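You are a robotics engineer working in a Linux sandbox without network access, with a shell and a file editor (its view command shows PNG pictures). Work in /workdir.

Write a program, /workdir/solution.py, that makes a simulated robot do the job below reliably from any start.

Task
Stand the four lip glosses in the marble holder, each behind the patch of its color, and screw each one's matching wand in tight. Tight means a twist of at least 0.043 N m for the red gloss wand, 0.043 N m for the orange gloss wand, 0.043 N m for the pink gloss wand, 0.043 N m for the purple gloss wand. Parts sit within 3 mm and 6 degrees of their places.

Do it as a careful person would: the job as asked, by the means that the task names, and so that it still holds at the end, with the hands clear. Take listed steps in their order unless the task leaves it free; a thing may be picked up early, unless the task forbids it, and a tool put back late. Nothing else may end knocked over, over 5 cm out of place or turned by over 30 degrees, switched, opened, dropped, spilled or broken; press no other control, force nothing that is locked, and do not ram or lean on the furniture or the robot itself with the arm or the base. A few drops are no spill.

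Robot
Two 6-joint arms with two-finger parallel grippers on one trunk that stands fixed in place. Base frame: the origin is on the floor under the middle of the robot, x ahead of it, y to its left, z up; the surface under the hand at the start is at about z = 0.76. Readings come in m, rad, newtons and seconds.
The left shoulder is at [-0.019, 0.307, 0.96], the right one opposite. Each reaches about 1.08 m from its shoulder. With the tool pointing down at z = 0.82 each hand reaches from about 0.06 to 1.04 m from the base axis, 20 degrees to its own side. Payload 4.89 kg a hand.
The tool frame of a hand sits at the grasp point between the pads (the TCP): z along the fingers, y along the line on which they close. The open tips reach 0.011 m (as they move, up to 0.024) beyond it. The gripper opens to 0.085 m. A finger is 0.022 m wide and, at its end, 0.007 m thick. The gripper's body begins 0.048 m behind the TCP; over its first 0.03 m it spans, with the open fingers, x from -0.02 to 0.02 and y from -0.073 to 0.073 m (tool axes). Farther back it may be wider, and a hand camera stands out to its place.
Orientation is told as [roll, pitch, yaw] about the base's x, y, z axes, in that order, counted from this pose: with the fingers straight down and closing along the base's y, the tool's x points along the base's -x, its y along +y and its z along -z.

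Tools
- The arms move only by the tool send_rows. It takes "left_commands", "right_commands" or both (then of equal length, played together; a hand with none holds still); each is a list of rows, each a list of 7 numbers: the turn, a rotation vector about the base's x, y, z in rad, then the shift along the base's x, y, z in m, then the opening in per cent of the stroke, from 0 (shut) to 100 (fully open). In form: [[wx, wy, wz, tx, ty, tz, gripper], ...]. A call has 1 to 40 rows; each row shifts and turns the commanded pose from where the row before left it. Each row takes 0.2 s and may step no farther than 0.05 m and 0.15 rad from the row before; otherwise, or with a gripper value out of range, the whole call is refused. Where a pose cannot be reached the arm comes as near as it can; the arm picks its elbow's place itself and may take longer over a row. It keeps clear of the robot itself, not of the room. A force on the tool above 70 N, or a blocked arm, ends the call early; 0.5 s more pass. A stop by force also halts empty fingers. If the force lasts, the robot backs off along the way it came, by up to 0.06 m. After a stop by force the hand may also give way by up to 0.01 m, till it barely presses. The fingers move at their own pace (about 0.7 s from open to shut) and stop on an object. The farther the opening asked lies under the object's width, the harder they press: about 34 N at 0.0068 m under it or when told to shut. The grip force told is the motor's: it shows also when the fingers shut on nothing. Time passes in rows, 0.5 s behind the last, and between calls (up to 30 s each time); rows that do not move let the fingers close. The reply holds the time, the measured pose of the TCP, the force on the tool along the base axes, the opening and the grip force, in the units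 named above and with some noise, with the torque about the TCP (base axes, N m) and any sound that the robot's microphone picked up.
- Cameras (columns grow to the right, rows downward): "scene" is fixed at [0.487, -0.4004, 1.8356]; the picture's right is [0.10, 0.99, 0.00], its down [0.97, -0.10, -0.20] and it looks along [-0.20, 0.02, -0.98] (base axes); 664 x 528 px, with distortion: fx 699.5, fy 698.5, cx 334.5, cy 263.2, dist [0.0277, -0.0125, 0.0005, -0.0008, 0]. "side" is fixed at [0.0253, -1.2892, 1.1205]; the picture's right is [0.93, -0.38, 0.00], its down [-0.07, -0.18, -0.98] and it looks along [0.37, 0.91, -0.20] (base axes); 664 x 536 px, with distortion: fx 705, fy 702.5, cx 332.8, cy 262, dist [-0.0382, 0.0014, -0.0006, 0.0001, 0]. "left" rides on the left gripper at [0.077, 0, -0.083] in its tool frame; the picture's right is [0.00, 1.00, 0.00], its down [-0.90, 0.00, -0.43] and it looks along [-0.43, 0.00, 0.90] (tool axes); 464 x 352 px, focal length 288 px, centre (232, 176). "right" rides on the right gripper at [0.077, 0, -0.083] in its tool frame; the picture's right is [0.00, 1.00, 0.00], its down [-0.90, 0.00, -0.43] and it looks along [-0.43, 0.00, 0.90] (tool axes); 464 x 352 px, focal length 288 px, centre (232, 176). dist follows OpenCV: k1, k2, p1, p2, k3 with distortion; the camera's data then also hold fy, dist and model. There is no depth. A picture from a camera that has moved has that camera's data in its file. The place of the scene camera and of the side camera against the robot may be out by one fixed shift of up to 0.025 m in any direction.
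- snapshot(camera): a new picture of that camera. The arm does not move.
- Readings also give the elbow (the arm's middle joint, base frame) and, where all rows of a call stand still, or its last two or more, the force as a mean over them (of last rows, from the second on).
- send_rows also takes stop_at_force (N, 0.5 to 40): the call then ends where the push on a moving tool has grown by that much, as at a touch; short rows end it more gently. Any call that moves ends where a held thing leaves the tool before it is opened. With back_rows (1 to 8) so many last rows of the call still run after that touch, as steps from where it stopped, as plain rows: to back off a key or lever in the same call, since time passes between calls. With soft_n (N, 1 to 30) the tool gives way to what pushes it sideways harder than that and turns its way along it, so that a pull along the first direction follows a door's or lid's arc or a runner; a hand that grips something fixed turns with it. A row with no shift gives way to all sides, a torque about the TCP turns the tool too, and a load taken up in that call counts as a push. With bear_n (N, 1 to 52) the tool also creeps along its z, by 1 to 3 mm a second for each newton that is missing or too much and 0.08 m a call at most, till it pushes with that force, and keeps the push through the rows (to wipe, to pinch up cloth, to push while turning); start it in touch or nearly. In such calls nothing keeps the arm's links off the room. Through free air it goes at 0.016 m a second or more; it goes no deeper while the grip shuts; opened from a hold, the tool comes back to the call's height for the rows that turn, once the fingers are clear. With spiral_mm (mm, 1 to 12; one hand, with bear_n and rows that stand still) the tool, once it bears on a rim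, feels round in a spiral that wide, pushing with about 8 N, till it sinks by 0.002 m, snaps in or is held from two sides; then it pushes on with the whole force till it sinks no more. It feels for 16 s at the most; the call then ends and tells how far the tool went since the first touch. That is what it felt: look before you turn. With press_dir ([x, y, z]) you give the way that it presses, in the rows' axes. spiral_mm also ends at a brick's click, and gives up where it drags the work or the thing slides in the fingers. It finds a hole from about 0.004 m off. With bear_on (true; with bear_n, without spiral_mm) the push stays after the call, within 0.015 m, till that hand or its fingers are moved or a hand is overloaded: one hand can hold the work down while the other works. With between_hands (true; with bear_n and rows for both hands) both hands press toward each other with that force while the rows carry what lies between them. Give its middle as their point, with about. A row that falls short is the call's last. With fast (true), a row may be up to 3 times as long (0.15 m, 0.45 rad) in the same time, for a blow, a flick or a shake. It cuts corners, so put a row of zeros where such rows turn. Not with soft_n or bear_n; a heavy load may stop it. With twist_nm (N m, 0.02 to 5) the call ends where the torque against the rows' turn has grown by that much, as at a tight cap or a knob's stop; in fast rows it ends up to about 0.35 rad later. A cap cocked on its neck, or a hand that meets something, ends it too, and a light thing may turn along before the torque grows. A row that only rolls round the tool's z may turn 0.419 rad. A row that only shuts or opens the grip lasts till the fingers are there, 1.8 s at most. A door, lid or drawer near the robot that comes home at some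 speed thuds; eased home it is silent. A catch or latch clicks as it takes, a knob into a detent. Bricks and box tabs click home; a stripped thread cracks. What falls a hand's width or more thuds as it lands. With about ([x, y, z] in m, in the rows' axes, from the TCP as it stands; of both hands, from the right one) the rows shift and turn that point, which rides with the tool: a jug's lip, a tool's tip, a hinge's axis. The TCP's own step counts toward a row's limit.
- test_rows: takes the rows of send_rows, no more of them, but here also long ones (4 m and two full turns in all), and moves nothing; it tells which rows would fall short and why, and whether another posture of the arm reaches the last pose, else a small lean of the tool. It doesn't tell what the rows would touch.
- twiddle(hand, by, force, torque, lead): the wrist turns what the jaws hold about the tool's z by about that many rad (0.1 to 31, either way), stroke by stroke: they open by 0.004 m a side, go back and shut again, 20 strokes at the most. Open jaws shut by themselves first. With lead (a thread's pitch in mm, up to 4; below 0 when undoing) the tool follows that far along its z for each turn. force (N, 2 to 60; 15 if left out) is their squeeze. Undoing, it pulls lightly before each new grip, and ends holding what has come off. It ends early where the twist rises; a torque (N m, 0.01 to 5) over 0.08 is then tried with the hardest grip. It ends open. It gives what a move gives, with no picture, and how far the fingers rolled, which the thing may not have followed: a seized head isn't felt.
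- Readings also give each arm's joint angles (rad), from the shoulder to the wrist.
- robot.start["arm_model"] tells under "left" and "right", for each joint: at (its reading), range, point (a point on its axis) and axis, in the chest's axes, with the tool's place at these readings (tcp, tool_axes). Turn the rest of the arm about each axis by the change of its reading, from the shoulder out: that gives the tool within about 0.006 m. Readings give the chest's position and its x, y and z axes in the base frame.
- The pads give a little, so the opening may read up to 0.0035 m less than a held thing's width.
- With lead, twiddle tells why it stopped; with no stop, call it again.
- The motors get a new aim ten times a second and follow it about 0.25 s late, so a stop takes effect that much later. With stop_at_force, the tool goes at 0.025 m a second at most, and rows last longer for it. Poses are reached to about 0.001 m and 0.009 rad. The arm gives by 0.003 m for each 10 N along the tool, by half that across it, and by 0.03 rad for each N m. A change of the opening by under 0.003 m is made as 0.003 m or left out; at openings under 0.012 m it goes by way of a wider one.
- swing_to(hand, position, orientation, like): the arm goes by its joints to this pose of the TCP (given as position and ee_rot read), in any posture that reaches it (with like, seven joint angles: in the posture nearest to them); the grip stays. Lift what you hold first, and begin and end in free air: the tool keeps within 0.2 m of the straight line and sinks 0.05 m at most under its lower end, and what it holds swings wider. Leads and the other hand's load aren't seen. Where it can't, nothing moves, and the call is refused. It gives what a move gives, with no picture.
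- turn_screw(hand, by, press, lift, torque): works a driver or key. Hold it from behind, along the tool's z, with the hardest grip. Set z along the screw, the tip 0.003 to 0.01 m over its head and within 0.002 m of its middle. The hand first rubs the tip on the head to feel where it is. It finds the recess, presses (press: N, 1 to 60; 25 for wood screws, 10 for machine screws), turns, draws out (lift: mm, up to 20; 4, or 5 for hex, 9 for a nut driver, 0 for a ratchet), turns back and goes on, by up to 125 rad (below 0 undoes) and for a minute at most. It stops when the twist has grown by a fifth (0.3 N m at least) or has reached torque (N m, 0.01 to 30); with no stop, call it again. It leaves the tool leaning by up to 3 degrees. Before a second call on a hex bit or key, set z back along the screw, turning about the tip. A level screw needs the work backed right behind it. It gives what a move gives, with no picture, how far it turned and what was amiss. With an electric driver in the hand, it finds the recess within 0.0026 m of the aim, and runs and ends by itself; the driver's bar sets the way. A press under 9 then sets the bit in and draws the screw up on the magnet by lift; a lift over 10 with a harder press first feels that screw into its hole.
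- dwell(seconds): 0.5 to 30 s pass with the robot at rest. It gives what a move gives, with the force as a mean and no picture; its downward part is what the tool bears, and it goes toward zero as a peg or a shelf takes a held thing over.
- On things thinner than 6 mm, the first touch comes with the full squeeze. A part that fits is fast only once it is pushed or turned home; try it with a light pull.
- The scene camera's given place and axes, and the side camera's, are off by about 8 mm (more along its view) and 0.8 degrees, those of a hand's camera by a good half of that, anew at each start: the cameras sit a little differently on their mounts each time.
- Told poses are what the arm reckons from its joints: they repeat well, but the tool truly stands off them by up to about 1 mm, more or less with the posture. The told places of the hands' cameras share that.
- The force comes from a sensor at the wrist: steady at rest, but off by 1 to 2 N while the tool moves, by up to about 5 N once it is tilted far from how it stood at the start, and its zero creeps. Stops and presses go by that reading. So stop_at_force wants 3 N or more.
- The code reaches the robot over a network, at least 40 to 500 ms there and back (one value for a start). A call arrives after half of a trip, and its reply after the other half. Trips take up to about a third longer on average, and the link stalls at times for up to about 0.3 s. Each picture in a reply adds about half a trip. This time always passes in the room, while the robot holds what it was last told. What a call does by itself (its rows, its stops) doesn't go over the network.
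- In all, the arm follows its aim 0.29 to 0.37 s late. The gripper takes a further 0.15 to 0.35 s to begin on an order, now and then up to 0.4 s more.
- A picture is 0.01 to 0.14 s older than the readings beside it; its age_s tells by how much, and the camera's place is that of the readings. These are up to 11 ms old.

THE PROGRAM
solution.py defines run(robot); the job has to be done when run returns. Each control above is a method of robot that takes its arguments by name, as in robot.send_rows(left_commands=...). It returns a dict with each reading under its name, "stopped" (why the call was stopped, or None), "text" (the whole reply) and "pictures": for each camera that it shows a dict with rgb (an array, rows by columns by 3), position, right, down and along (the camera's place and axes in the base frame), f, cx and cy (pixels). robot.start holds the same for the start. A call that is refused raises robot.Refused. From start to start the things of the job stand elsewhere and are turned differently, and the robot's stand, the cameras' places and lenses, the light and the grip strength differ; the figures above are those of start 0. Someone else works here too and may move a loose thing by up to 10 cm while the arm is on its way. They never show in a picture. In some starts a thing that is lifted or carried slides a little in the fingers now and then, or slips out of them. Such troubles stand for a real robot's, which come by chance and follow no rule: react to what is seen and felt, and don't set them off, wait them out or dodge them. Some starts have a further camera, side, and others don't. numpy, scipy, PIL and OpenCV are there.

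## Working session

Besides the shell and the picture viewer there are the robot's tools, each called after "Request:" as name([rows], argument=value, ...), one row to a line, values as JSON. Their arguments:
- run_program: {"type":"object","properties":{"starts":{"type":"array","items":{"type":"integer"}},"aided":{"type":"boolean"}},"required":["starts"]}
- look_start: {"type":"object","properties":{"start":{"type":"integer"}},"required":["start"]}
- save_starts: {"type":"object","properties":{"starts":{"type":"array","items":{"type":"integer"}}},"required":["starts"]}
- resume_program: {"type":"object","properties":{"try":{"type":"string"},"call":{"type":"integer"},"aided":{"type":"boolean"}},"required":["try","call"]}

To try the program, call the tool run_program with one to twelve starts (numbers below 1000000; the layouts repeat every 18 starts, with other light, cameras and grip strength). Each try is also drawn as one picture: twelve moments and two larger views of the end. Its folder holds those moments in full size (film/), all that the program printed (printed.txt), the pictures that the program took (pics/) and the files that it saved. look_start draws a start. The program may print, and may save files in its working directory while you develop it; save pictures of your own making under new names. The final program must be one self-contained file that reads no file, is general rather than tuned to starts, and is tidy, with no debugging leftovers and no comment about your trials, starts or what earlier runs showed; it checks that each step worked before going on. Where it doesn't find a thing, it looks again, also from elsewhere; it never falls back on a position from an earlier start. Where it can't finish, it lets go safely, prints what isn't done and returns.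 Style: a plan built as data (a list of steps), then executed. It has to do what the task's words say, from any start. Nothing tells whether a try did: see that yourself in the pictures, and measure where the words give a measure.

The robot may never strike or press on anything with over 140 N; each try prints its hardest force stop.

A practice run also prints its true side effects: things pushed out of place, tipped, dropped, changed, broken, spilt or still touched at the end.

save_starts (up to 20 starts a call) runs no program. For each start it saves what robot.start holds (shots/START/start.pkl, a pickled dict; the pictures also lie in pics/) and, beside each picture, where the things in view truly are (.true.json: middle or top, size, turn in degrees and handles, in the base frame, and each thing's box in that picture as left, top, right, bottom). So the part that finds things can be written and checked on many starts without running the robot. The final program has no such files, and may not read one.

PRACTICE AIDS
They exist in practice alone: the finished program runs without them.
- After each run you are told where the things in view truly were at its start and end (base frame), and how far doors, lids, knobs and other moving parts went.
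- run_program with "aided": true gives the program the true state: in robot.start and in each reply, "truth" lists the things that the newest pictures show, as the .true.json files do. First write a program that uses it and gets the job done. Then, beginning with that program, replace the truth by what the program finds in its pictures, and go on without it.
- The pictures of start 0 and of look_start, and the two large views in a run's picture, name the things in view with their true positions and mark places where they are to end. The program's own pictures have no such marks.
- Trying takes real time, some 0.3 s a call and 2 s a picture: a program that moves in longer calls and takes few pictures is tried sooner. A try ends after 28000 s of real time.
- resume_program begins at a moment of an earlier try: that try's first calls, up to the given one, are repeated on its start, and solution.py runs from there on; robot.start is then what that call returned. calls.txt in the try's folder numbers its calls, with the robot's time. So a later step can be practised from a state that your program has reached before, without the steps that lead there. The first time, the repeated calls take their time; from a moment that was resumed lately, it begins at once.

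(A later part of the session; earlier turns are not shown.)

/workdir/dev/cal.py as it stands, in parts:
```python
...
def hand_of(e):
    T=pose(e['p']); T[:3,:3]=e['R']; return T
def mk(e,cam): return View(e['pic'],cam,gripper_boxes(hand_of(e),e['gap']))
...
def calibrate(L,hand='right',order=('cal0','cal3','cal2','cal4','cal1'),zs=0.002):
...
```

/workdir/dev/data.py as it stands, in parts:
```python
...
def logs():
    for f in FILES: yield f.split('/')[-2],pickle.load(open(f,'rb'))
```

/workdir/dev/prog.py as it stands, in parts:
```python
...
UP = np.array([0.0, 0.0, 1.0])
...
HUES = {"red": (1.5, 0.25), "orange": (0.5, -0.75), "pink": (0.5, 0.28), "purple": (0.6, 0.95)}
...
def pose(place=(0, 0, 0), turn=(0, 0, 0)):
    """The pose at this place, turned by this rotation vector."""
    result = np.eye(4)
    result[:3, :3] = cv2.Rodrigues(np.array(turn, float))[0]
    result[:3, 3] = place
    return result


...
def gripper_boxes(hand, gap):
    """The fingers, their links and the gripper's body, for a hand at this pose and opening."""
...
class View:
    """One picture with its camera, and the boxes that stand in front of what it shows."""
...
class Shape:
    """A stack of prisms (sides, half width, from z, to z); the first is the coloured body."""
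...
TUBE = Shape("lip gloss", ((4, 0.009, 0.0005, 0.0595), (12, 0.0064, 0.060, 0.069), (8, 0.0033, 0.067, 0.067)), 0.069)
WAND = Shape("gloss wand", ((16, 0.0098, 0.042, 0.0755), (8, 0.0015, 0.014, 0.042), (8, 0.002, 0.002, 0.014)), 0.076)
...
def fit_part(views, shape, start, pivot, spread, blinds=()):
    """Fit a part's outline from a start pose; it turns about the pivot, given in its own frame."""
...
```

View /workdir/dev/m0.png

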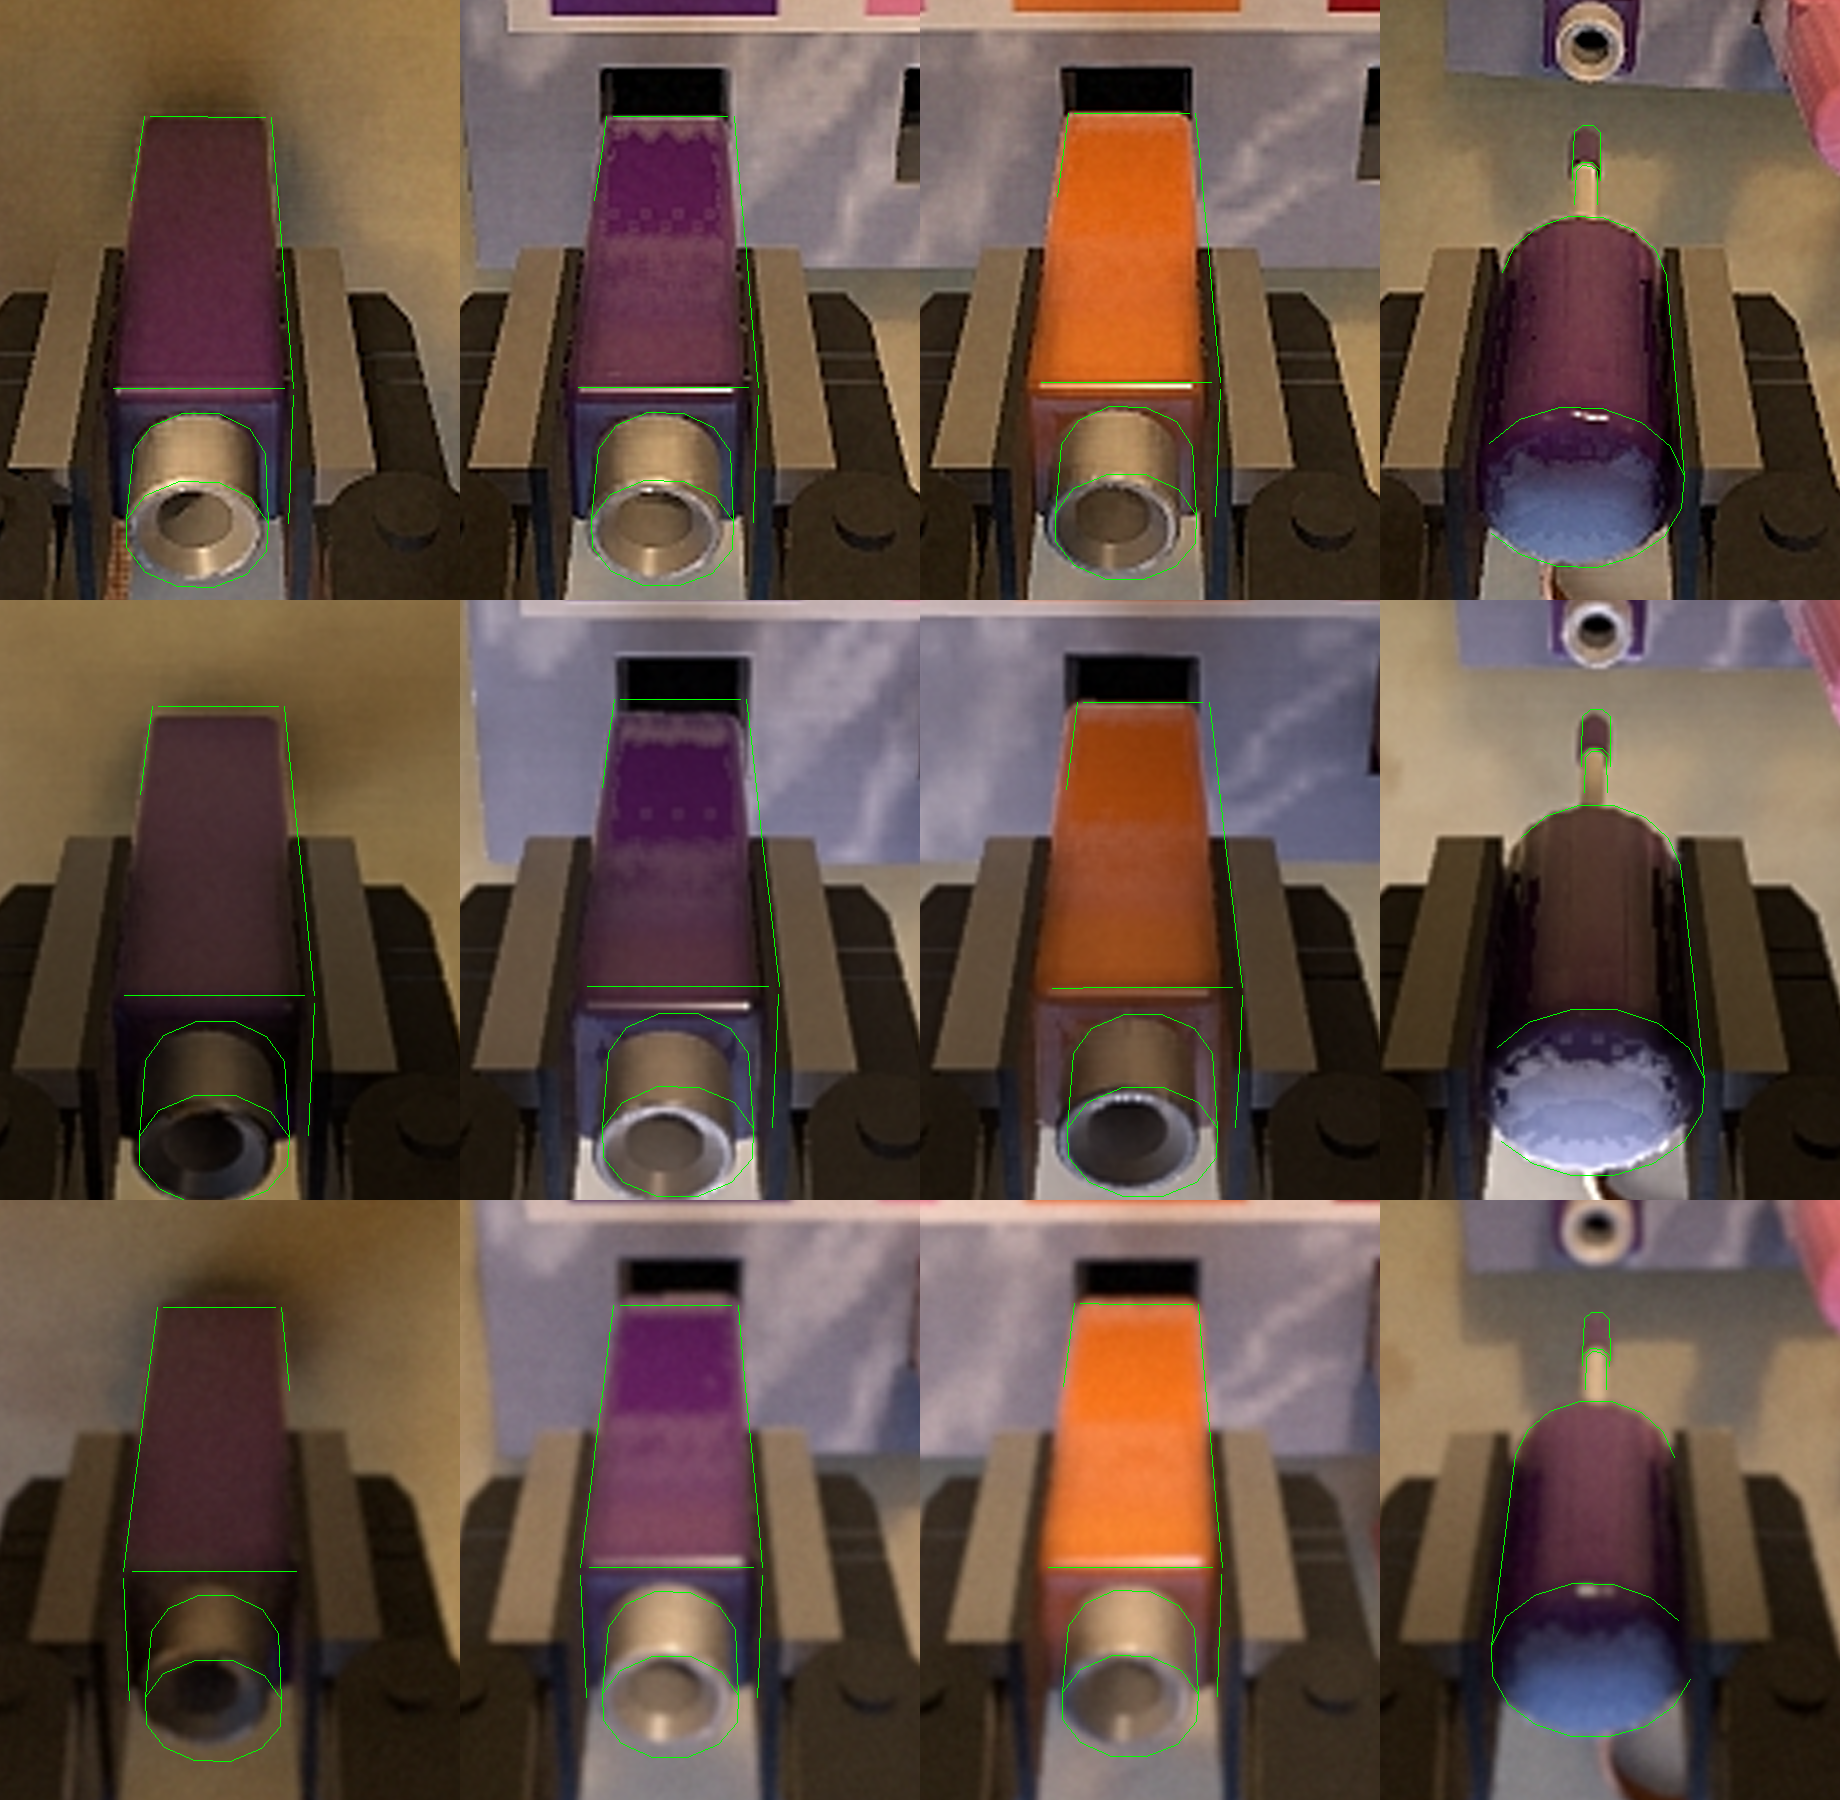

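```bash
cd /workdir/dev; cat > t13.py <<'E'
from t7 import *
import prog
S={'T':[],'W':[]}
for name,L in logs():
    cam,H,Ht,sup,views,slots=calibrate(L); dz=H[2,3]-0.796
    t={}
    for e in L:
        if e['cam']=='right': t.setdefault(e['tag'],e)
    for c in HUES:
        for sh,g,a,hv,z0 in((TUBE,' gripped',' carried',' hover',0.76),(WAND,' wgripped',' wcarried',' whover',0.77)):
            if c+a not in t or t[c+a]['gap']<0.015 or abs(t[c+a]['R'][2,2])<0.999: continue
            hg=hand_of(t[c+g]); hold=pose((0.0005,0,z0+dz-hg[2,3])); e=t[c+a]; h=hand_of(e)
            v=View(e['pic'],cam,gripper_boxes(h,e['gap']-0.004)); v.hue=v.tint=v.unclaimed=None
            S['T' if sh is TUBE else 'W'].append((v,h@hold))
            v=mk(t[c+hv],cam); v.hue=v.tint=v.unclaimed=None; S['T' if sh is TUBE else 'W'].append((v,hg@hold))
def shape(k,x):
    x=np.array(x)/1e3
    if k=='T': return Shape('t',((4,x[0],x[1],x[2]),(12,x[3],x[4],x[5]),(8,x[6],x[7],x[7])),0.069)
    return Shape('w',((16,x[0],x[1],x[2]),(8,x[3],x[4],x[1]),(8,x[5],x[6],x[4])),0.076)
def score(k,x,part=0):
    sh=shape(k,x); return np.mean([fit_part([v],sh,f,pose(0.06*UP),[0.002,0.001,0,0,0,0]).support for v,f in S[k][part::3]+S[k][part+1::6]])
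for k,x in (('T',[8.5,0.7,60,6.1,60,68.7,3.3,67]),('W',[9.6,42,75.5,1.5,14,2,2])):
    best=score(k,x); print(k,best)
    for step in (0.5,0.25):
        for i in range(len(x)):
            for sg in (1,-1):
                moved=False
                for _ in range(4):
                    y=list(x); y[i]+=sg*step*(0.5 if (k=='T' and i in(0,3,6)) or (k=='W' and i in(0,3,5)) else 1); s=score(k,y)
                    if s>best+0.0005: best,x,moved=s,y,True
                    else: break
                if moved: break
        print(k,round(best,3),x)
E
time python3 t13.py
```

```text
T 0.7326991057683659
T 0.748 [8.75, 0.7, 60, 6.1, 59.5, 68.7, 3.3, 67.5]
T 0.749 [8.75, 0.7, 60, 6.1, 59.75, 68.7, 3.3, 67.5]
W 0.6816174629756047
W 0.689 [9.6, 41.5, 75.5, 1.75, 14, 2, 2.5]
W 0.694 [9.6, 41.75, 75.5, 1.625, 14, 2, 2.5]
real	0m39.532s
user	0m39.004s
sys	0m0.522s
```

```bash
cd /workdir; ls; ls src dev runs; cat src/a_head.py src/b_view.py
```

```text
dev
pics
runs
shots
solution.py
src
start0
dev:
aided.py
aided2.py
aided3.py
build.sh
cal.py
common.py
data.py
io_.py
m0.png
m1.png
m2.png
prog.py
t1.py
t10.py
t11.py
t12.py
t13.py
t2.py
t3.py
t4.py
t5.py
t6.py
t7.py
t8.py
t9.py
z.png
z2.png

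runs:
002_start4
003_start7
004_start7
005_start7
006_start7
007_start2
007_start4
008_start2
009_start0
009_start11
009_start2
009_start3
010_start1
010_start10
010_start5
010_start6
010_start8
010_start9

src:
a_head.py
b_view.py
c_holder.py
d_parts.py
"""Stand four lip glosses in the marble holder and screw each one's wand in tight.

Poses are 4 x 4 matrices in the base frame. A hand's frame sits at its grasp point and is
parallel to the base frame when the fingers point straight down and close along y. A part's
frame sits at its lower end (a tube's foot, a wand's tip) with z along it.
"""
import itertools
from dataclasses import dataclass, field

import cv2
import numpy as np
from scipy.optimize import least_squares, linear_sum_assignment
from scipy.spatial.transform import Rotation

UP = np.array([0.0, 0.0, 1.0])
TABLE_Z = 0.76

# Nominal hues as (log red/green, log blue/green); they only put names to the holder's patches.
HUES = {"red": (1.5, 0.25), "orange": (0.5, -0.75), "pink": (0.5, 0.28), "purple": (0.6, 0.95)}

# The holder's frame sits in the middle of its top, with x from the patches toward the pockets.
HOLDER_SIZE = np.array([0.080, 0.200, 0.036])
LABEL = (-0.019, 0.0, 0.034, 0.185)  # rectangles: middle x, y and size in x, y
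PATCHES = [(-0.01375, 0.04625 * k, 0.0184, 0.0334) for k in (1.5, 0.5, -0.5, -1.5)]
POCKETS = [(0.014, 0.046 * k, 0.0196, 0.0196) for k in (1.5, 0.5, -0.5, -1.5)]
POCKET_DEPTH = 0.026
BLOCK_SIZE = np.array([0.170, 0.046, 0.052])


# ---------------------------------------------------------------------------------- geometry

def unit(v):
    return v / np.maximum(np.linalg.norm(v, axis=-1, keepdims=True), 1e-12)


def wrap(angle, period=2 * np.pi):
    return (angle + period / 2) % period - period / 2


def pose(place=(0, 0, 0), turn=(0, 0, 0)):
    """The pose at this place, turned by this rotation vector."""
    result = np.eye(4)
    result[:3, :3] = cv2.Rodrigues(np.array(turn, float))[0]
    result[:3, 3] = place
    return result


def inverse(frame):
    return np.linalg.inv(frame)


def carry(frame, points):
    """Points given in a frame, told in that frame's parent."""
    return np.asarray(points) @ frame[:3, :3].T + frame[:3, 3]


def heading(frame):
    return np.arctan2(frame[1, 0] - frame[0, 1], frame[0, 0] + frame[1, 1])


def corners(rectangle):
    x, y, length, width = rectangle
    return np.array([(x + i * length / 2, y + j * width / 2, 0) for i, j in ((1, 1), (-1, 1), (-1, -1), (1, -1))])


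def ring_segments(points):
    return np.stack([points, np.roll(points, -1, axis=0)], axis=1)


@dataclass
class Box:
    frame: np.ndarray
    size: np.ndarray

    @property
    def corners(self):
        return carry(self.frame, np.array(list(itertools.product((-0.5, 0.5), repeat=3))) * self.size)

    def distance(self, points):
        """Signed distance of points from the surface, negative inside."""
        excess = np.abs((points - self.frame[:3, 3]) @ self.frame[:3, :3]) - np.asarray(self.size) / 2
        return np.linalg.norm(np.maximum(excess, 0), axis=-1) + np.minimum(excess.max(axis=-1), 0)

    def hides(self, points, eye):
        """Which points lie behind this box as seen from the eye."""
        start = (points - self.frame[:3, 3]) @ self.frame[:3, :3]
        ray = (eye - points) @ self.frame[:3, :3] + 1e-12
        half = np.asarray(self.size) / 2
        crossings = np.stack([(-half - start) / ray, (half - start) / ray])
        enter, leave = crossings.min(axis=0).max(axis=-1), crossings.max(axis=0).min(axis=-1)
        return (enter < leave) & (leave > 0.01)


def gripper_boxes(hand, gap):
    """The fingers, their links and the gripper's body, for a hand at this pose and opening."""
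    boxes = [Box(hand @ pose((0, 0, 0.075)), (0.044, 0.12, 0.056))]
    for side in (-1, 1):
        boxes += [Box(hand @ pose((0, side * (gap / 2 + 0.004), -0.002)), (0.022, 0.008, 0.038)),
                  Box(hand @ pose((0, side * (gap / 2 + 0.009), 0.006)), (0.022, 0.010, 0.024)),
                  Box(hand @ pose((0, side * (gap / 2 + 0.015), 0.033)), (0.028, 0.022, 0.036))]
    return boxes


# ---------------------------------------------------------------------------------- pictures

def chroma(rgb, white):
    """Colour without brightness: log red/green and log blue/green, zero for white."""
    level = np.log((rgb + 8) / (white + 8))
    return level[..., [0, 2]] - level[..., [1]]


def tint(hue):
    """How much a hue is like a gloss, from 0 to 1; the table stays near 0 in sun and shade."""
    reddish, orange = hue[..., 0] + 0.3 * hue[..., 1], 0.85 * hue[..., 0] - 0.55 * hue[..., 1] - 0.38
    return np.clip((np.maximum(reddish, orange) - 0.1) / 0.35, 0, 1)


@dataclass
class Camera:
    """What has been learnt about one camera: how it truly sits, and how it shows colours."""
    mount: np.ndarray = field(default_factory=lambda: np.zeros(6))
    white: np.ndarray = field(default_factory=lambda: np.array([220.0, 200.0, 185.0]))
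    patches: dict = None


class View:
    """One picture with its camera, and the boxes that stand in front of what it shows."""

    def __init__(self, picture, camera, blinds=()):
        self.rgb = np.asarray(picture["rgb"], np.float32)
        self.camera, self.blinds = camera, list(blinds)
        self.told = pose(picture["position"])
        axes = np.column_stack([picture["right"], picture["down"], picture["along"]])
        self.told[:3, :3] = Rotation.from_matrix(axes).as_matrix()
        self.focal = np.array([picture["f"], picture.get("fy", picture["f"])])
        self.centre = np.array([picture["cx"], picture["cy"]])
        self.radial = np.asarray(picture.get("dist", (0, 0)))[:2]
        self.hue = chroma(cv2.GaussianBlur(self.rgb, (0, 0), 0.7), camera.white).astype(np.float32)
        self.tint = tint(self.hue)
        self.unclaimed = self.tint.copy()

    @property
    def frame(self):
        return self.told @ pose(self.camera.mount[:3], self.camera.mount[3:])

    @property
    def eye(self):
        return self.frame[:3, 3]

    def project(self, points):
        frame = self.frame
        local = (points - frame[:3, 3]) @ frame[:3, :3]
        flat = local[..., :2] / np.maximum(local[..., 2:], 1e-3)
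        square = np.minimum((flat ** 2).sum(axis=-1, keepdims=True), 1)
        return flat * (1 + square * (self.radial[0] + square * self.radial[1])) * self.focal + self.centre

    def lift(self, pixels, height):
        """The points at this height that these pixels show."""
        flat = (np.asarray(pixels) - self.centre) / self.focal
        rays = np.concatenate([flat, np.ones_like(flat[..., :1])], axis=-1) @ self.frame[:3, :3].T
        return self.eye + rays * (height - self.eye[2]) / np.minimum(rays[..., 2:], -1e-3)

    def blank(self, points):
        """Take the tint out of what these points span: it is accounted for."""
        hull = cv2.convexHull(np.round(self.project(points)).astype(np.int32))
        cv2.fillConvexPoly(self.unclaimed, hull, 0)

    def shows(self, points, others=()):
        pixels = self.project(points)
        shown = ((pixels > 2) & (pixels < np.array(self.rgb.shape[1::-1]) - 3)).all(axis=-1)
        for box in (*self.blinds, *others):
            shown &= ~box.hides(points, self.eye)
        return shown


def sample(image, pixels):
    """An image's values at sub-pixel places of any array shape."""
    flat = pixels.reshape(-1, 2).astype(np.float32)
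    padded = np.resize(flat, (len(flat) // 1024 + 1, 1024, 2))
    values = cv2.remap(image, padded, None, cv2.INTER_LINEAR, borderMode=cv2.BORDER_REPLICATE)
    return values.reshape(-1, *image.shape[2:])[:len(flat)].reshape(pixels.shape[:-1] + image.shape[2:])


def find_edges(view, segments, reach):
    """For each segment, the best colour edge within reach (pixels): place, normal and strength."""
    ends = view.project(segments)
    along = ends[:, 1] - ends[:, 0]
    normal = unit(along[:, ::-1] * (1, -1))
    offsets = np.arange(-reach - 1, reach + 1.01, 0.5)
    stations = ends[:, :1] + np.linspace(0.15, 0.85, 5)[:, None] * along[:, None]
    profile = sample(view.rgb, stations[:, :, None] + offsets[:, None] * normal[:, None, None]).mean(axis=1)
    slope = np.linalg.norm(profile[:, 2:] - profile[:, :-2], axis=-1)
    slope /= np.sqrt(profile.mean(axis=(1, 2)) * 120 + 1000)[:, None]
    peaks = (slope[:, 1:-1] >= slope[:, 2:]) & (slope[:, 1:-1] >= slope[:, :-2])
    merit = peaks * np.sqrt(slope[:, 1:-1]) * np.exp(-0.7 * (offsets[2:-2] / reach) ** 2)
    rows, best = np.arange(len(ends)), merit.argmax(axis=1)
    before, at, after = (slope[rows, best + k] for k in range(3))
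    shift = offsets[best + 2] + 0.25 * np.clip((after - before) / (2 * at - before - after + 1e-6), -1, 1)
    return ends.mean(axis=1) + shift[:, None] * normal, normal, at * peaks[rows, best]


def fit_edges(views, start, spread, outline, reaches=(5, 3, 2, 1.5), cameras=None):
    """Move a thing from its start pose until its outline lies on the edges in the views.

    spread tells how far each of the six local freedoms may be expected to be off (0 holds it);
    outline(view, frame) gives the thing's visible edges in its own frame. With cameras, that
    camera's mount is fitted too. Returns the pose and the share of the outline that was found.
    """
    spread = np.concatenate([spread, [0.004] * 3 + [0.008] * 3 if cameras else []])
    free = np.flatnonzero(spread)

    def unpack(scaled):
        values = np.zeros(len(spread))
        values[free] = scaled * spread[free]
        if cameras:
            cameras.mount = values[6:]
        return start @ pose(values[:3], values[3:6])

    def misses(frame, found):
        return np.concatenate([((view.project(carry(frame, ends)).mean(axis=1) - place) * normal).sum(axis=1)
                               for view, ends, place, normal in found])

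    scaled, support = np.zeros(len(free)), 0.0
    if cameras:
        scaled[-6:] = cameras.mount / spread[6:]
    for reach in reaches:
        frame = unpack(scaled)
        found, weights, lengths = [], [], []
        for view in views:
            ends = outline(view, frame)
            if len(ends):
                place, normal, strength = find_edges(view, carry(frame, ends), reach)
                found.append((view, ends, place, normal))
                weights.append(np.clip(strength / 0.1, 0, 1))
                lengths.append(np.linalg.norm(np.diff(view.project(carry(frame, ends)), axis=1)[:, 0], axis=1))
        if not found:
            return start, 0.0
        weights, lengths = np.concatenate(weights), np.concatenate(lengths)
        trust = weights * np.sqrt(np.minimum(lengths / 12, 1))

        def residuals(values):
            miss = misses(unpack(values), found)
            softened = np.sign(miss) * reach * 0.3 * np.sqrt(np.log1p((miss / (reach * 0.3)) ** 2))
            return np.concatenate([trust * softened / 0.4, values])

        scaled = least_squares(residuals, scaled, max_nfev=6, diff_step=None).x
        support = (lengths * weights * np.exp(-misses(unpack(scaled), found) ** 2)).sum() / lengths.sum()
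    return unpack(scaled), support
```

```bash
cd /workdir; cat src/c_holder.py src/d_parts.py
```

```text
# ---------------------------------------------------------------------------------- the holder

def holder_outline(blinds=()):
    edges = np.concatenate([ring_segments(corners(rectangle)) for rectangle in PATCHES + POCKETS])

    def outline(view, frame):
        stations = edges[:, :1] + np.linspace(0.1, 0.9, 3)[:, None] * (edges[:, 1:] - edges[:, :1])
        return edges[view.shows(carry(frame, stations), blinds).all(axis=1)]

    return outline


def holder_guesses(view, middle, radius, height, headings, step=0.002):
    """Likely poses of the holder: a row of tinted patches on a label, before a row of dark pockets."""
    def square(half):
        ticks = np.arange(-round(half / step), round(half / step) + 1) * step
        return np.stack([*np.meshgrid(ticks, ticks), np.zeros((len(ticks),) * 2)], axis=-1)

    def covers(rectangles, local):
        return sum((np.abs(local[..., :2] - r[:2]) < np.array(r[2:]) / 2).all(axis=-1) for r in rectangles) * 1.0

    ground = square(radius + 0.11) + (middle[0], middle[1], height)
    pixels, shown = view.project(ground), view.shows(ground)
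    layers = [0.4 * sample(view.tint, pixels), np.log(sample(view.rgb, pixels).max(axis=-1) + 20)]
    layers = [np.where(shown, layer, np.median(layer)).astype(np.float32) for layer in layers]
    guesses = []
    for angle in headings:
        local = carry(pose(turn=-angle * UP), square(0.11))
        top = covers([(0, 0, *HOLDER_SIZE[:2])], local)
        score = 0
        for layer, pattern in zip(layers, (covers(PATCHES, local), 0.4 * covers([LABEL], local) - covers(POCKETS, local))):
            pattern = (top * (pattern - pattern[top > 0].mean())).astype(np.float32)
            mask = (top / top.sum()).astype(np.float32)
            variance = (cv2.matchTemplate(layer ** 2, mask, cv2.TM_CCORR)
                        - cv2.matchTemplate(layer, mask, cv2.TM_CCORR) ** 2)
            scale = np.linalg.norm(pattern) * np.sqrt(top.sum() * (np.maximum(variance, 0) + 0.003))
            score = score + cv2.matchTemplate(layer, pattern, cv2.TM_CCORR) / scale / 2
        row, column = np.unravel_index(score.argmax(), score.shape)
        margin = len(local) // 2
        guesses.append((score.max(), pose(ground[row + margin, column + margin], angle * UP)))
    return sorted(guesses, key=lambda guess: -guess[0])


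def read_patches(view, holder):
    """Learn how the camera shows white and the patches; returns each colour's place in the row."""
    def colours(rectangle):
        x, y, length, width = rectangle
        grid = itertools.product(np.linspace(-0.35, 0.35, 8), np.linspace(-0.35, 0.35, 12))
        points = carry(holder, [(x + i * length, y + j * width, 0) for i, j in grid])
        return sample(view.rgb, view.project(points))

    label = colours(LABEL)
    view.camera.white = np.median(label[np.argsort(label.min(axis=1))[-20:]], axis=0)
    patches = np.array([np.median(colours(patch), axis=0) for patch in PATCHES])
    misfit = np.linalg.norm(np.array(list(HUES.values()))[:, None] - chroma(patches, view.camera.white), axis=-1)
    slots = dict(zip(HUES, linear_sum_assignment(misfit)[1]))
    view.camera.patches = patches[list(slots.values())]
    return slots


# ---------------------------------------------------------------------------------- tubes and wands

@dataclass(frozen=True)
class Shape:
    """A stack of prisms (sides, half width, from z, to z); the first is the coloured body."""
    name: str
    prisms: tuple
    length: float

    @property
    def radius(self):
        return self.prisms[0][1]

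    @property
    def middle(self):
        return (self.prisms[0][2] + self.prisms[0][3]) / 2

    @property
    def half(self):
        return self.prisms[0][3] - self.middle

    def boxes(self, frame, squeeze=1.0):
        return [Box(frame @ pose((0, 0, (low + high) / 2)), (2 * half * squeeze, 2 * half * squeeze, high - low))
                for _, half, low, high in self.prisms]

    def outline(self, blinds=()):
        def visible(view, frame):
            eye = carry(inverse(frame), view.eye)
            own = self.boxes(frame, 0.85)
            edges = []
            for prism, box in zip(self.prisms, own):
                ends = prism_edges(*prism, eye)
                others = [other for other in own if other is not box and prism[3] > prism[2]]
                edges.append(ends[view.shows(carry(frame, ends), [*blinds, *others]).all(axis=1)])
            return np.concatenate(edges)

        return visible


TUBE = Shape("lip gloss", ((4, 0.009, 0.0005, 0.0595), (12, 0.0064, 0.060, 0.069), (8, 0.0033, 0.067, 0.067)), 0.069)
WAND = Shape("gloss wand", ((16, 0.0098, 0.042, 0.0755), (8, 0.0015, 0.014, 0.042), (8, 0.002, 0.002, 0.014)), 0.076)


def prism_edges(sides, half, low, high, eye):
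    """The edges of an upright prism that face the eye; of a round one only rims and silhouette."""
    angles = (np.arctan2(eye[1], eye[0]) if sides > 4 else 0) + np.arange(sides) * 2 * np.pi / sides
    facing = np.cos(angles) * eye[0] + np.sin(angles) * eye[1] > half
    angles -= np.pi / sides
    rim = np.column_stack([np.cos(angles), np.sin(angles), 0 * angles]) * half / np.cos(np.pi / sides)
    if high == low:
        return ring_segments(rim + high * UP)[:sides * (unit(eye - high * UP)[2] > 0.75)]
    edges = [ring_segments(rim + high * UP)[facing | (eye[2] > high)],
             ring_segments(rim + low * UP)[facing | (eye[2] < low)]]
    drawn = facing ^ np.roll(facing, 1) if sides > 4 else facing | np.roll(facing, 1)
    if sides == 4:
        edges = [ends[:, :1] + np.array(span)[:, None] * (ends[:, 1:] - ends[:, :1])
                 for ends in edges for span in ((0.05, 0.35), (0.35, 0.65), (0.65, 0.95))]
    levels = np.linspace(low, high, int(np.ceil((high - low) / 0.012)) + 1)
    edges += [np.stack([rim[drawn] + a * UP, rim[drawn] + b * UP], axis=1) for a, b in zip(levels, levels[1:])]
    return np.concatenate(edges)


@dataclass(eq=False)
class Part:
    shape: Shape
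    frame: np.ndarray
    support: float = 0.0
    merit: float = 0.0
    misfits: np.ndarray = None

    @property
    def axis(self):
        return self.frame[:3, 2]

    @property
    def middle(self):
        return self.frame[:3, 3] + self.axis * self.shape.middle

    @property
    def upright(self):
        return self.axis[2] > 0.95

    @property
    def boxes(self):
        return self.shape.boxes(self.frame)[:2]


def likeness(views, shape, middles, axes):
    """For many poses at once: how much the views show a tinted body there, and a tube's dark bore."""
    total, count = 0, 0
    for view in views:
        sight = unit(middles - view.eye)
        side = unit(np.cross(axes, sight))
        fore = np.cross(sight, side)
        end_on = np.abs((axes * sight).sum(axis=1, keepdims=True))
        basis = np.stack([axes * shape.half, side * shape.radius, fore * shape.radius * end_on, fore * 0.004], axis=1)

        def tints(weights):
            points = middles[:, None] + np.array(weights, float) @ basis
            return sample(view.unclaimed, view.project(points)).mean(axis=1)

        inside = tints([(t, s, 0.7 * t * (s == 0), 0) for t in (-0.9, -0.45, 0, 0.45, 0.9) for s in (-0.75, 0, 0.75)])
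        beside = tints([(t, s, 0, 0) for t in (-0.8, -0.3, 0.3, 0.8) for s in (-1.6, 1.6)])
        beyond = tints([(t, s, 1.2 * t, t) for t in (-1, 1) for s in (-0.6, 0, 0.6)])
        score = inside - 0.6 * beside - 0.4 * beyond
        shown = view.shows(middles + axes * shape.half)
        if shape is TUBE:
            around = np.linspace(0, 2 * np.pi, 8, endpoint=False)
            across = np.stack([side, np.cross(axes, side)], axis=1)
            mouth = middles + axes * (shape.length - shape.middle - 0.001)
            ring = mouth[:, None] + 0.0052 * np.column_stack([np.cos(around), np.sin(around)]) @ across
            light = np.sort(sample(view.rgb, view.project(ring))[..., 1], axis=1)[:, 1:5].mean(axis=1)
            dark = sample(view.rgb, view.project(mouth - axes * 0.001))[..., 1]
            facing = np.clip(-(axes * sight).sum(axis=1) * 4 - 2.8, 0, 1)
            score = score * (1 - 0.35 * facing) + facing * 0.8 * np.clip((light - dark) / (light + 20), -0.3, 0.7)
        total, count = total + shown * score, count + shown
    return total / np.maximum(count, min(len(views), 2))


def rest_poses(shape, holder, seeds):
    """Ways for a part to stand or lie: yields middles and axes. seeds(z) gives places at that height."""
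    table = holder[2, 3] - HOLDER_SIZE[2]
    floor, top = holder[2, 3] - POCKET_DEPTH, holder[2, 3]
    around = [np.array([np.cos(a), np.sin(a), 0]) for a in np.linspace(0, 2 * np.pi, 24, endpoint=False)]
    if shape is TUBE:
        rests = [(table + shape.middle, [UP], False), (floor + shape.middle, [UP], True),
                 (top + shape.middle, [UP], True)]
    else:
        rests = [(table + BLOCK_SIZE[2] + shape.half, [UP], False), (floor + 0.062 + shape.half, [UP], True)]
    rests += [(table + shape.radius, around[:12], False), (top + shape.radius, around[:12], True)]
    for height, axes, on_holder in rests:
        middles = seeds(height, 2 if len(axes) == 1 else 4)
        inside = (np.abs(carry(inverse(holder), middles))[:, :2] < HOLDER_SIZE[:2] / 2 + 0.004).all(axis=1)
        middles = middles[inside == on_holder]
        yield np.repeat(middles, len(axes), axis=0), np.tile(axes, (len(middles), 1))


def frame_along(shape, middle, axis, roll=0.0):
    """The frame of a part with its body's middle here; a lying one rests on a face."""
    across = unit(np.cross(UP, axis)) if abs(axis[2]) < 0.999 else np.array([0.0, 1.0, 0.0])
    frame = pose(middle - axis * shape.middle)
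    frame[:3, :3] = np.column_stack([np.cross(across, axis), across, axis])
    return frame @ pose(turn=roll * UP)


def fit_part(views, shape, start, pivot, spread, blinds=()):
    """Fit a part's outline from a start pose; it turns about the pivot, given in its own frame."""
    visible = shape.outline(blinds)

    def outline(view, frame):
        return visible(view, frame @ inverse(pivot)) - pivot[:3, 3]

    frame, support = fit_edges(views, start @ pivot, spread, outline, (4, 2.5, 1.5))
    return Part(shape, frame @ inverse(pivot), support)


def refine(views, shape, middle, axis, blinds):
    """The best fit of a part near a rough pose: either end first if it lies, any turn if it stands."""
    if axis[2] > 0.95:
        starts = [frame_along(shape, middle, axis, roll) for roll in np.radians((0, 30, 60) if shape is TUBE else (0,))]
        spread = [0.003, 0.003, 0.001, 0.005, 0.005, 0.3 * (shape is TUBE)]
    else:
        starts = [frame_along(shape, middle, sign * axis) for sign in (1, -1)]
        spread = [0.001, 0.004, 0.004, 0.15, 0.01, 0]
    fits = [fit_part(views, shape, start, pose(shape.middle * UP), spread, blinds) for start in starts]
    return max(fits, key=lambda fit: fit.support)


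def colour_misfits(views, part):
    """How far the part's upward surface, where it is seen most squarely, is from each patch's colour."""
    shape = part.shape
    grid = np.array(list(itertools.product(np.linspace(-1, 1, 13), np.linspace(-1, 1, 13), [0])))
    if part.upright:
        radii = np.linalg.norm(grid, axis=1)
        spots = grid[radii > 0.85 if shape is TUBE else radii < 0.85] * shape.radius
        spots = carry(part.frame, spots + shape.prisms[0][3] * UP)
    else:
        spots = carry(part.frame, grid[:, [2, 0, 1]] * (0, 0.005, 0.8 * shape.half) + shape.middle * UP)
        spots += shape.radius * UP
    view = max(views, key=lambda v: unit(v.eye - spots.mean(axis=0))[2] * v.shows(spots).mean())
    white = view.camera.white
    shades = sample(view.rgb, view.project(spots))
    shade = shades[np.argsort(chroma(shades, white) @ (1, 0.3))[-len(shades) // 4:]].mean(axis=0)
    ground = np.median(sample(view.rgb, view.project(part.middle + 0.035 * grid)), axis=0)
    expected = view.camera.patches * 1.15 * (ground[1] / white[1]) ** 0.6
    expected = expected + np.linspace(0, 0.15, 4)[:, None, None] * (ground - expected)
    darker = np.log((shade[1] + 8) / (expected[..., 1:2] + 8))
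    return np.linalg.norm(np.concatenate([chroma(expected, shade), 0.8 * darker], axis=-1), axis=-1).min(axis=0)


def find_held(view, shape, expected, hand):
    """Where a held part is: as expected, or slid and swivelled between the pads."""
    pivot = pose((inverse(expected) @ hand)[2, 3] * UP)
    best = fit_part([view], shape, expected, pivot, [0.002, 0.001, 0, 0.003, 0.002, 0])
    for slide, swivel in itertools.product(np.arange(0, 0.025, 0.004), (-0.12, 0, 0.12)):
        start = pose(-slide * UP) @ expected @ pivot @ pose(turn=(0, swivel, 0)) @ inverse(pivot)
        other = fit_part([view], shape, start, pivot, [0.002, 0.001, 0.003, 0.003, 0.08, 0])
        other.support -= 0.08
        best = max(best, other, key=lambda fit: fit.support)
    return best


def find_parts(views, holder, middle, radius, shapes=(TUBE, WAND)):
    """All tubes and wands that the views show within the radius of a point."""
    def seeds(height, step):
        places = []
        for view in views:
            tinted = cv2.dilate(view.tint, np.ones((7, 7)))[::step, ::step] > 0.25
            points = view.lift(np.argwhere(tinted)[:, ::-1] * step, height)
            places.append(points[np.linalg.norm(points[:, :2] - middle[:2], axis=1) < radius])
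        places = np.concatenate(places)
        return places[np.unique(np.round(places / (0.0007 * step)), axis=0, return_index=True)[1]]

    for view in views:
        view.unclaimed = view.tint.copy()
        for patch in PATCHES:
            view.blank(carry(holder, corners(patch)))
    solid = [Box(holder @ pose(-HOLDER_SIZE[2] / 2 * UP), HOLDER_SIZE - 0.001)]
    rough = []
    for shape in shapes:
        for middles, axes in rest_poses(shape, holder, seeds):
            scores = likeness(views, shape, middles, axes) if len(middles) else np.zeros(1)
            while scores.max() > 0.3:
                best = scores.argmax()
                rough.append((scores[best], shape, middles[best], axes[best]))
                scores[np.linalg.norm(middles - middles[best], axis=1) < 0.018] = 0
    rough.sort(key=lambda guess: -guess[0])
    fits = [refine(views, shape, place, axis, solid) for _, shape, place, axis in rough[:40]]
    parts = []
    while fits:
        for part in fits:
            part.merit = part.support + 0.5 * likeness(views, part.shape, part.middle[None], part.axis[None])[0]
        part = max(fits, key=lambda fit: fit.merit)
        if part.merit < 0.6:
            break
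        part.misfits = colour_misfits(views, part)
        parts.append(part)
        fits = [fit for fit in fits if np.linalg.norm(fit.middle - part.middle) > 0.016]
        for view in views:
            view.blank(part.boxes[0].corners)
    return parts
```

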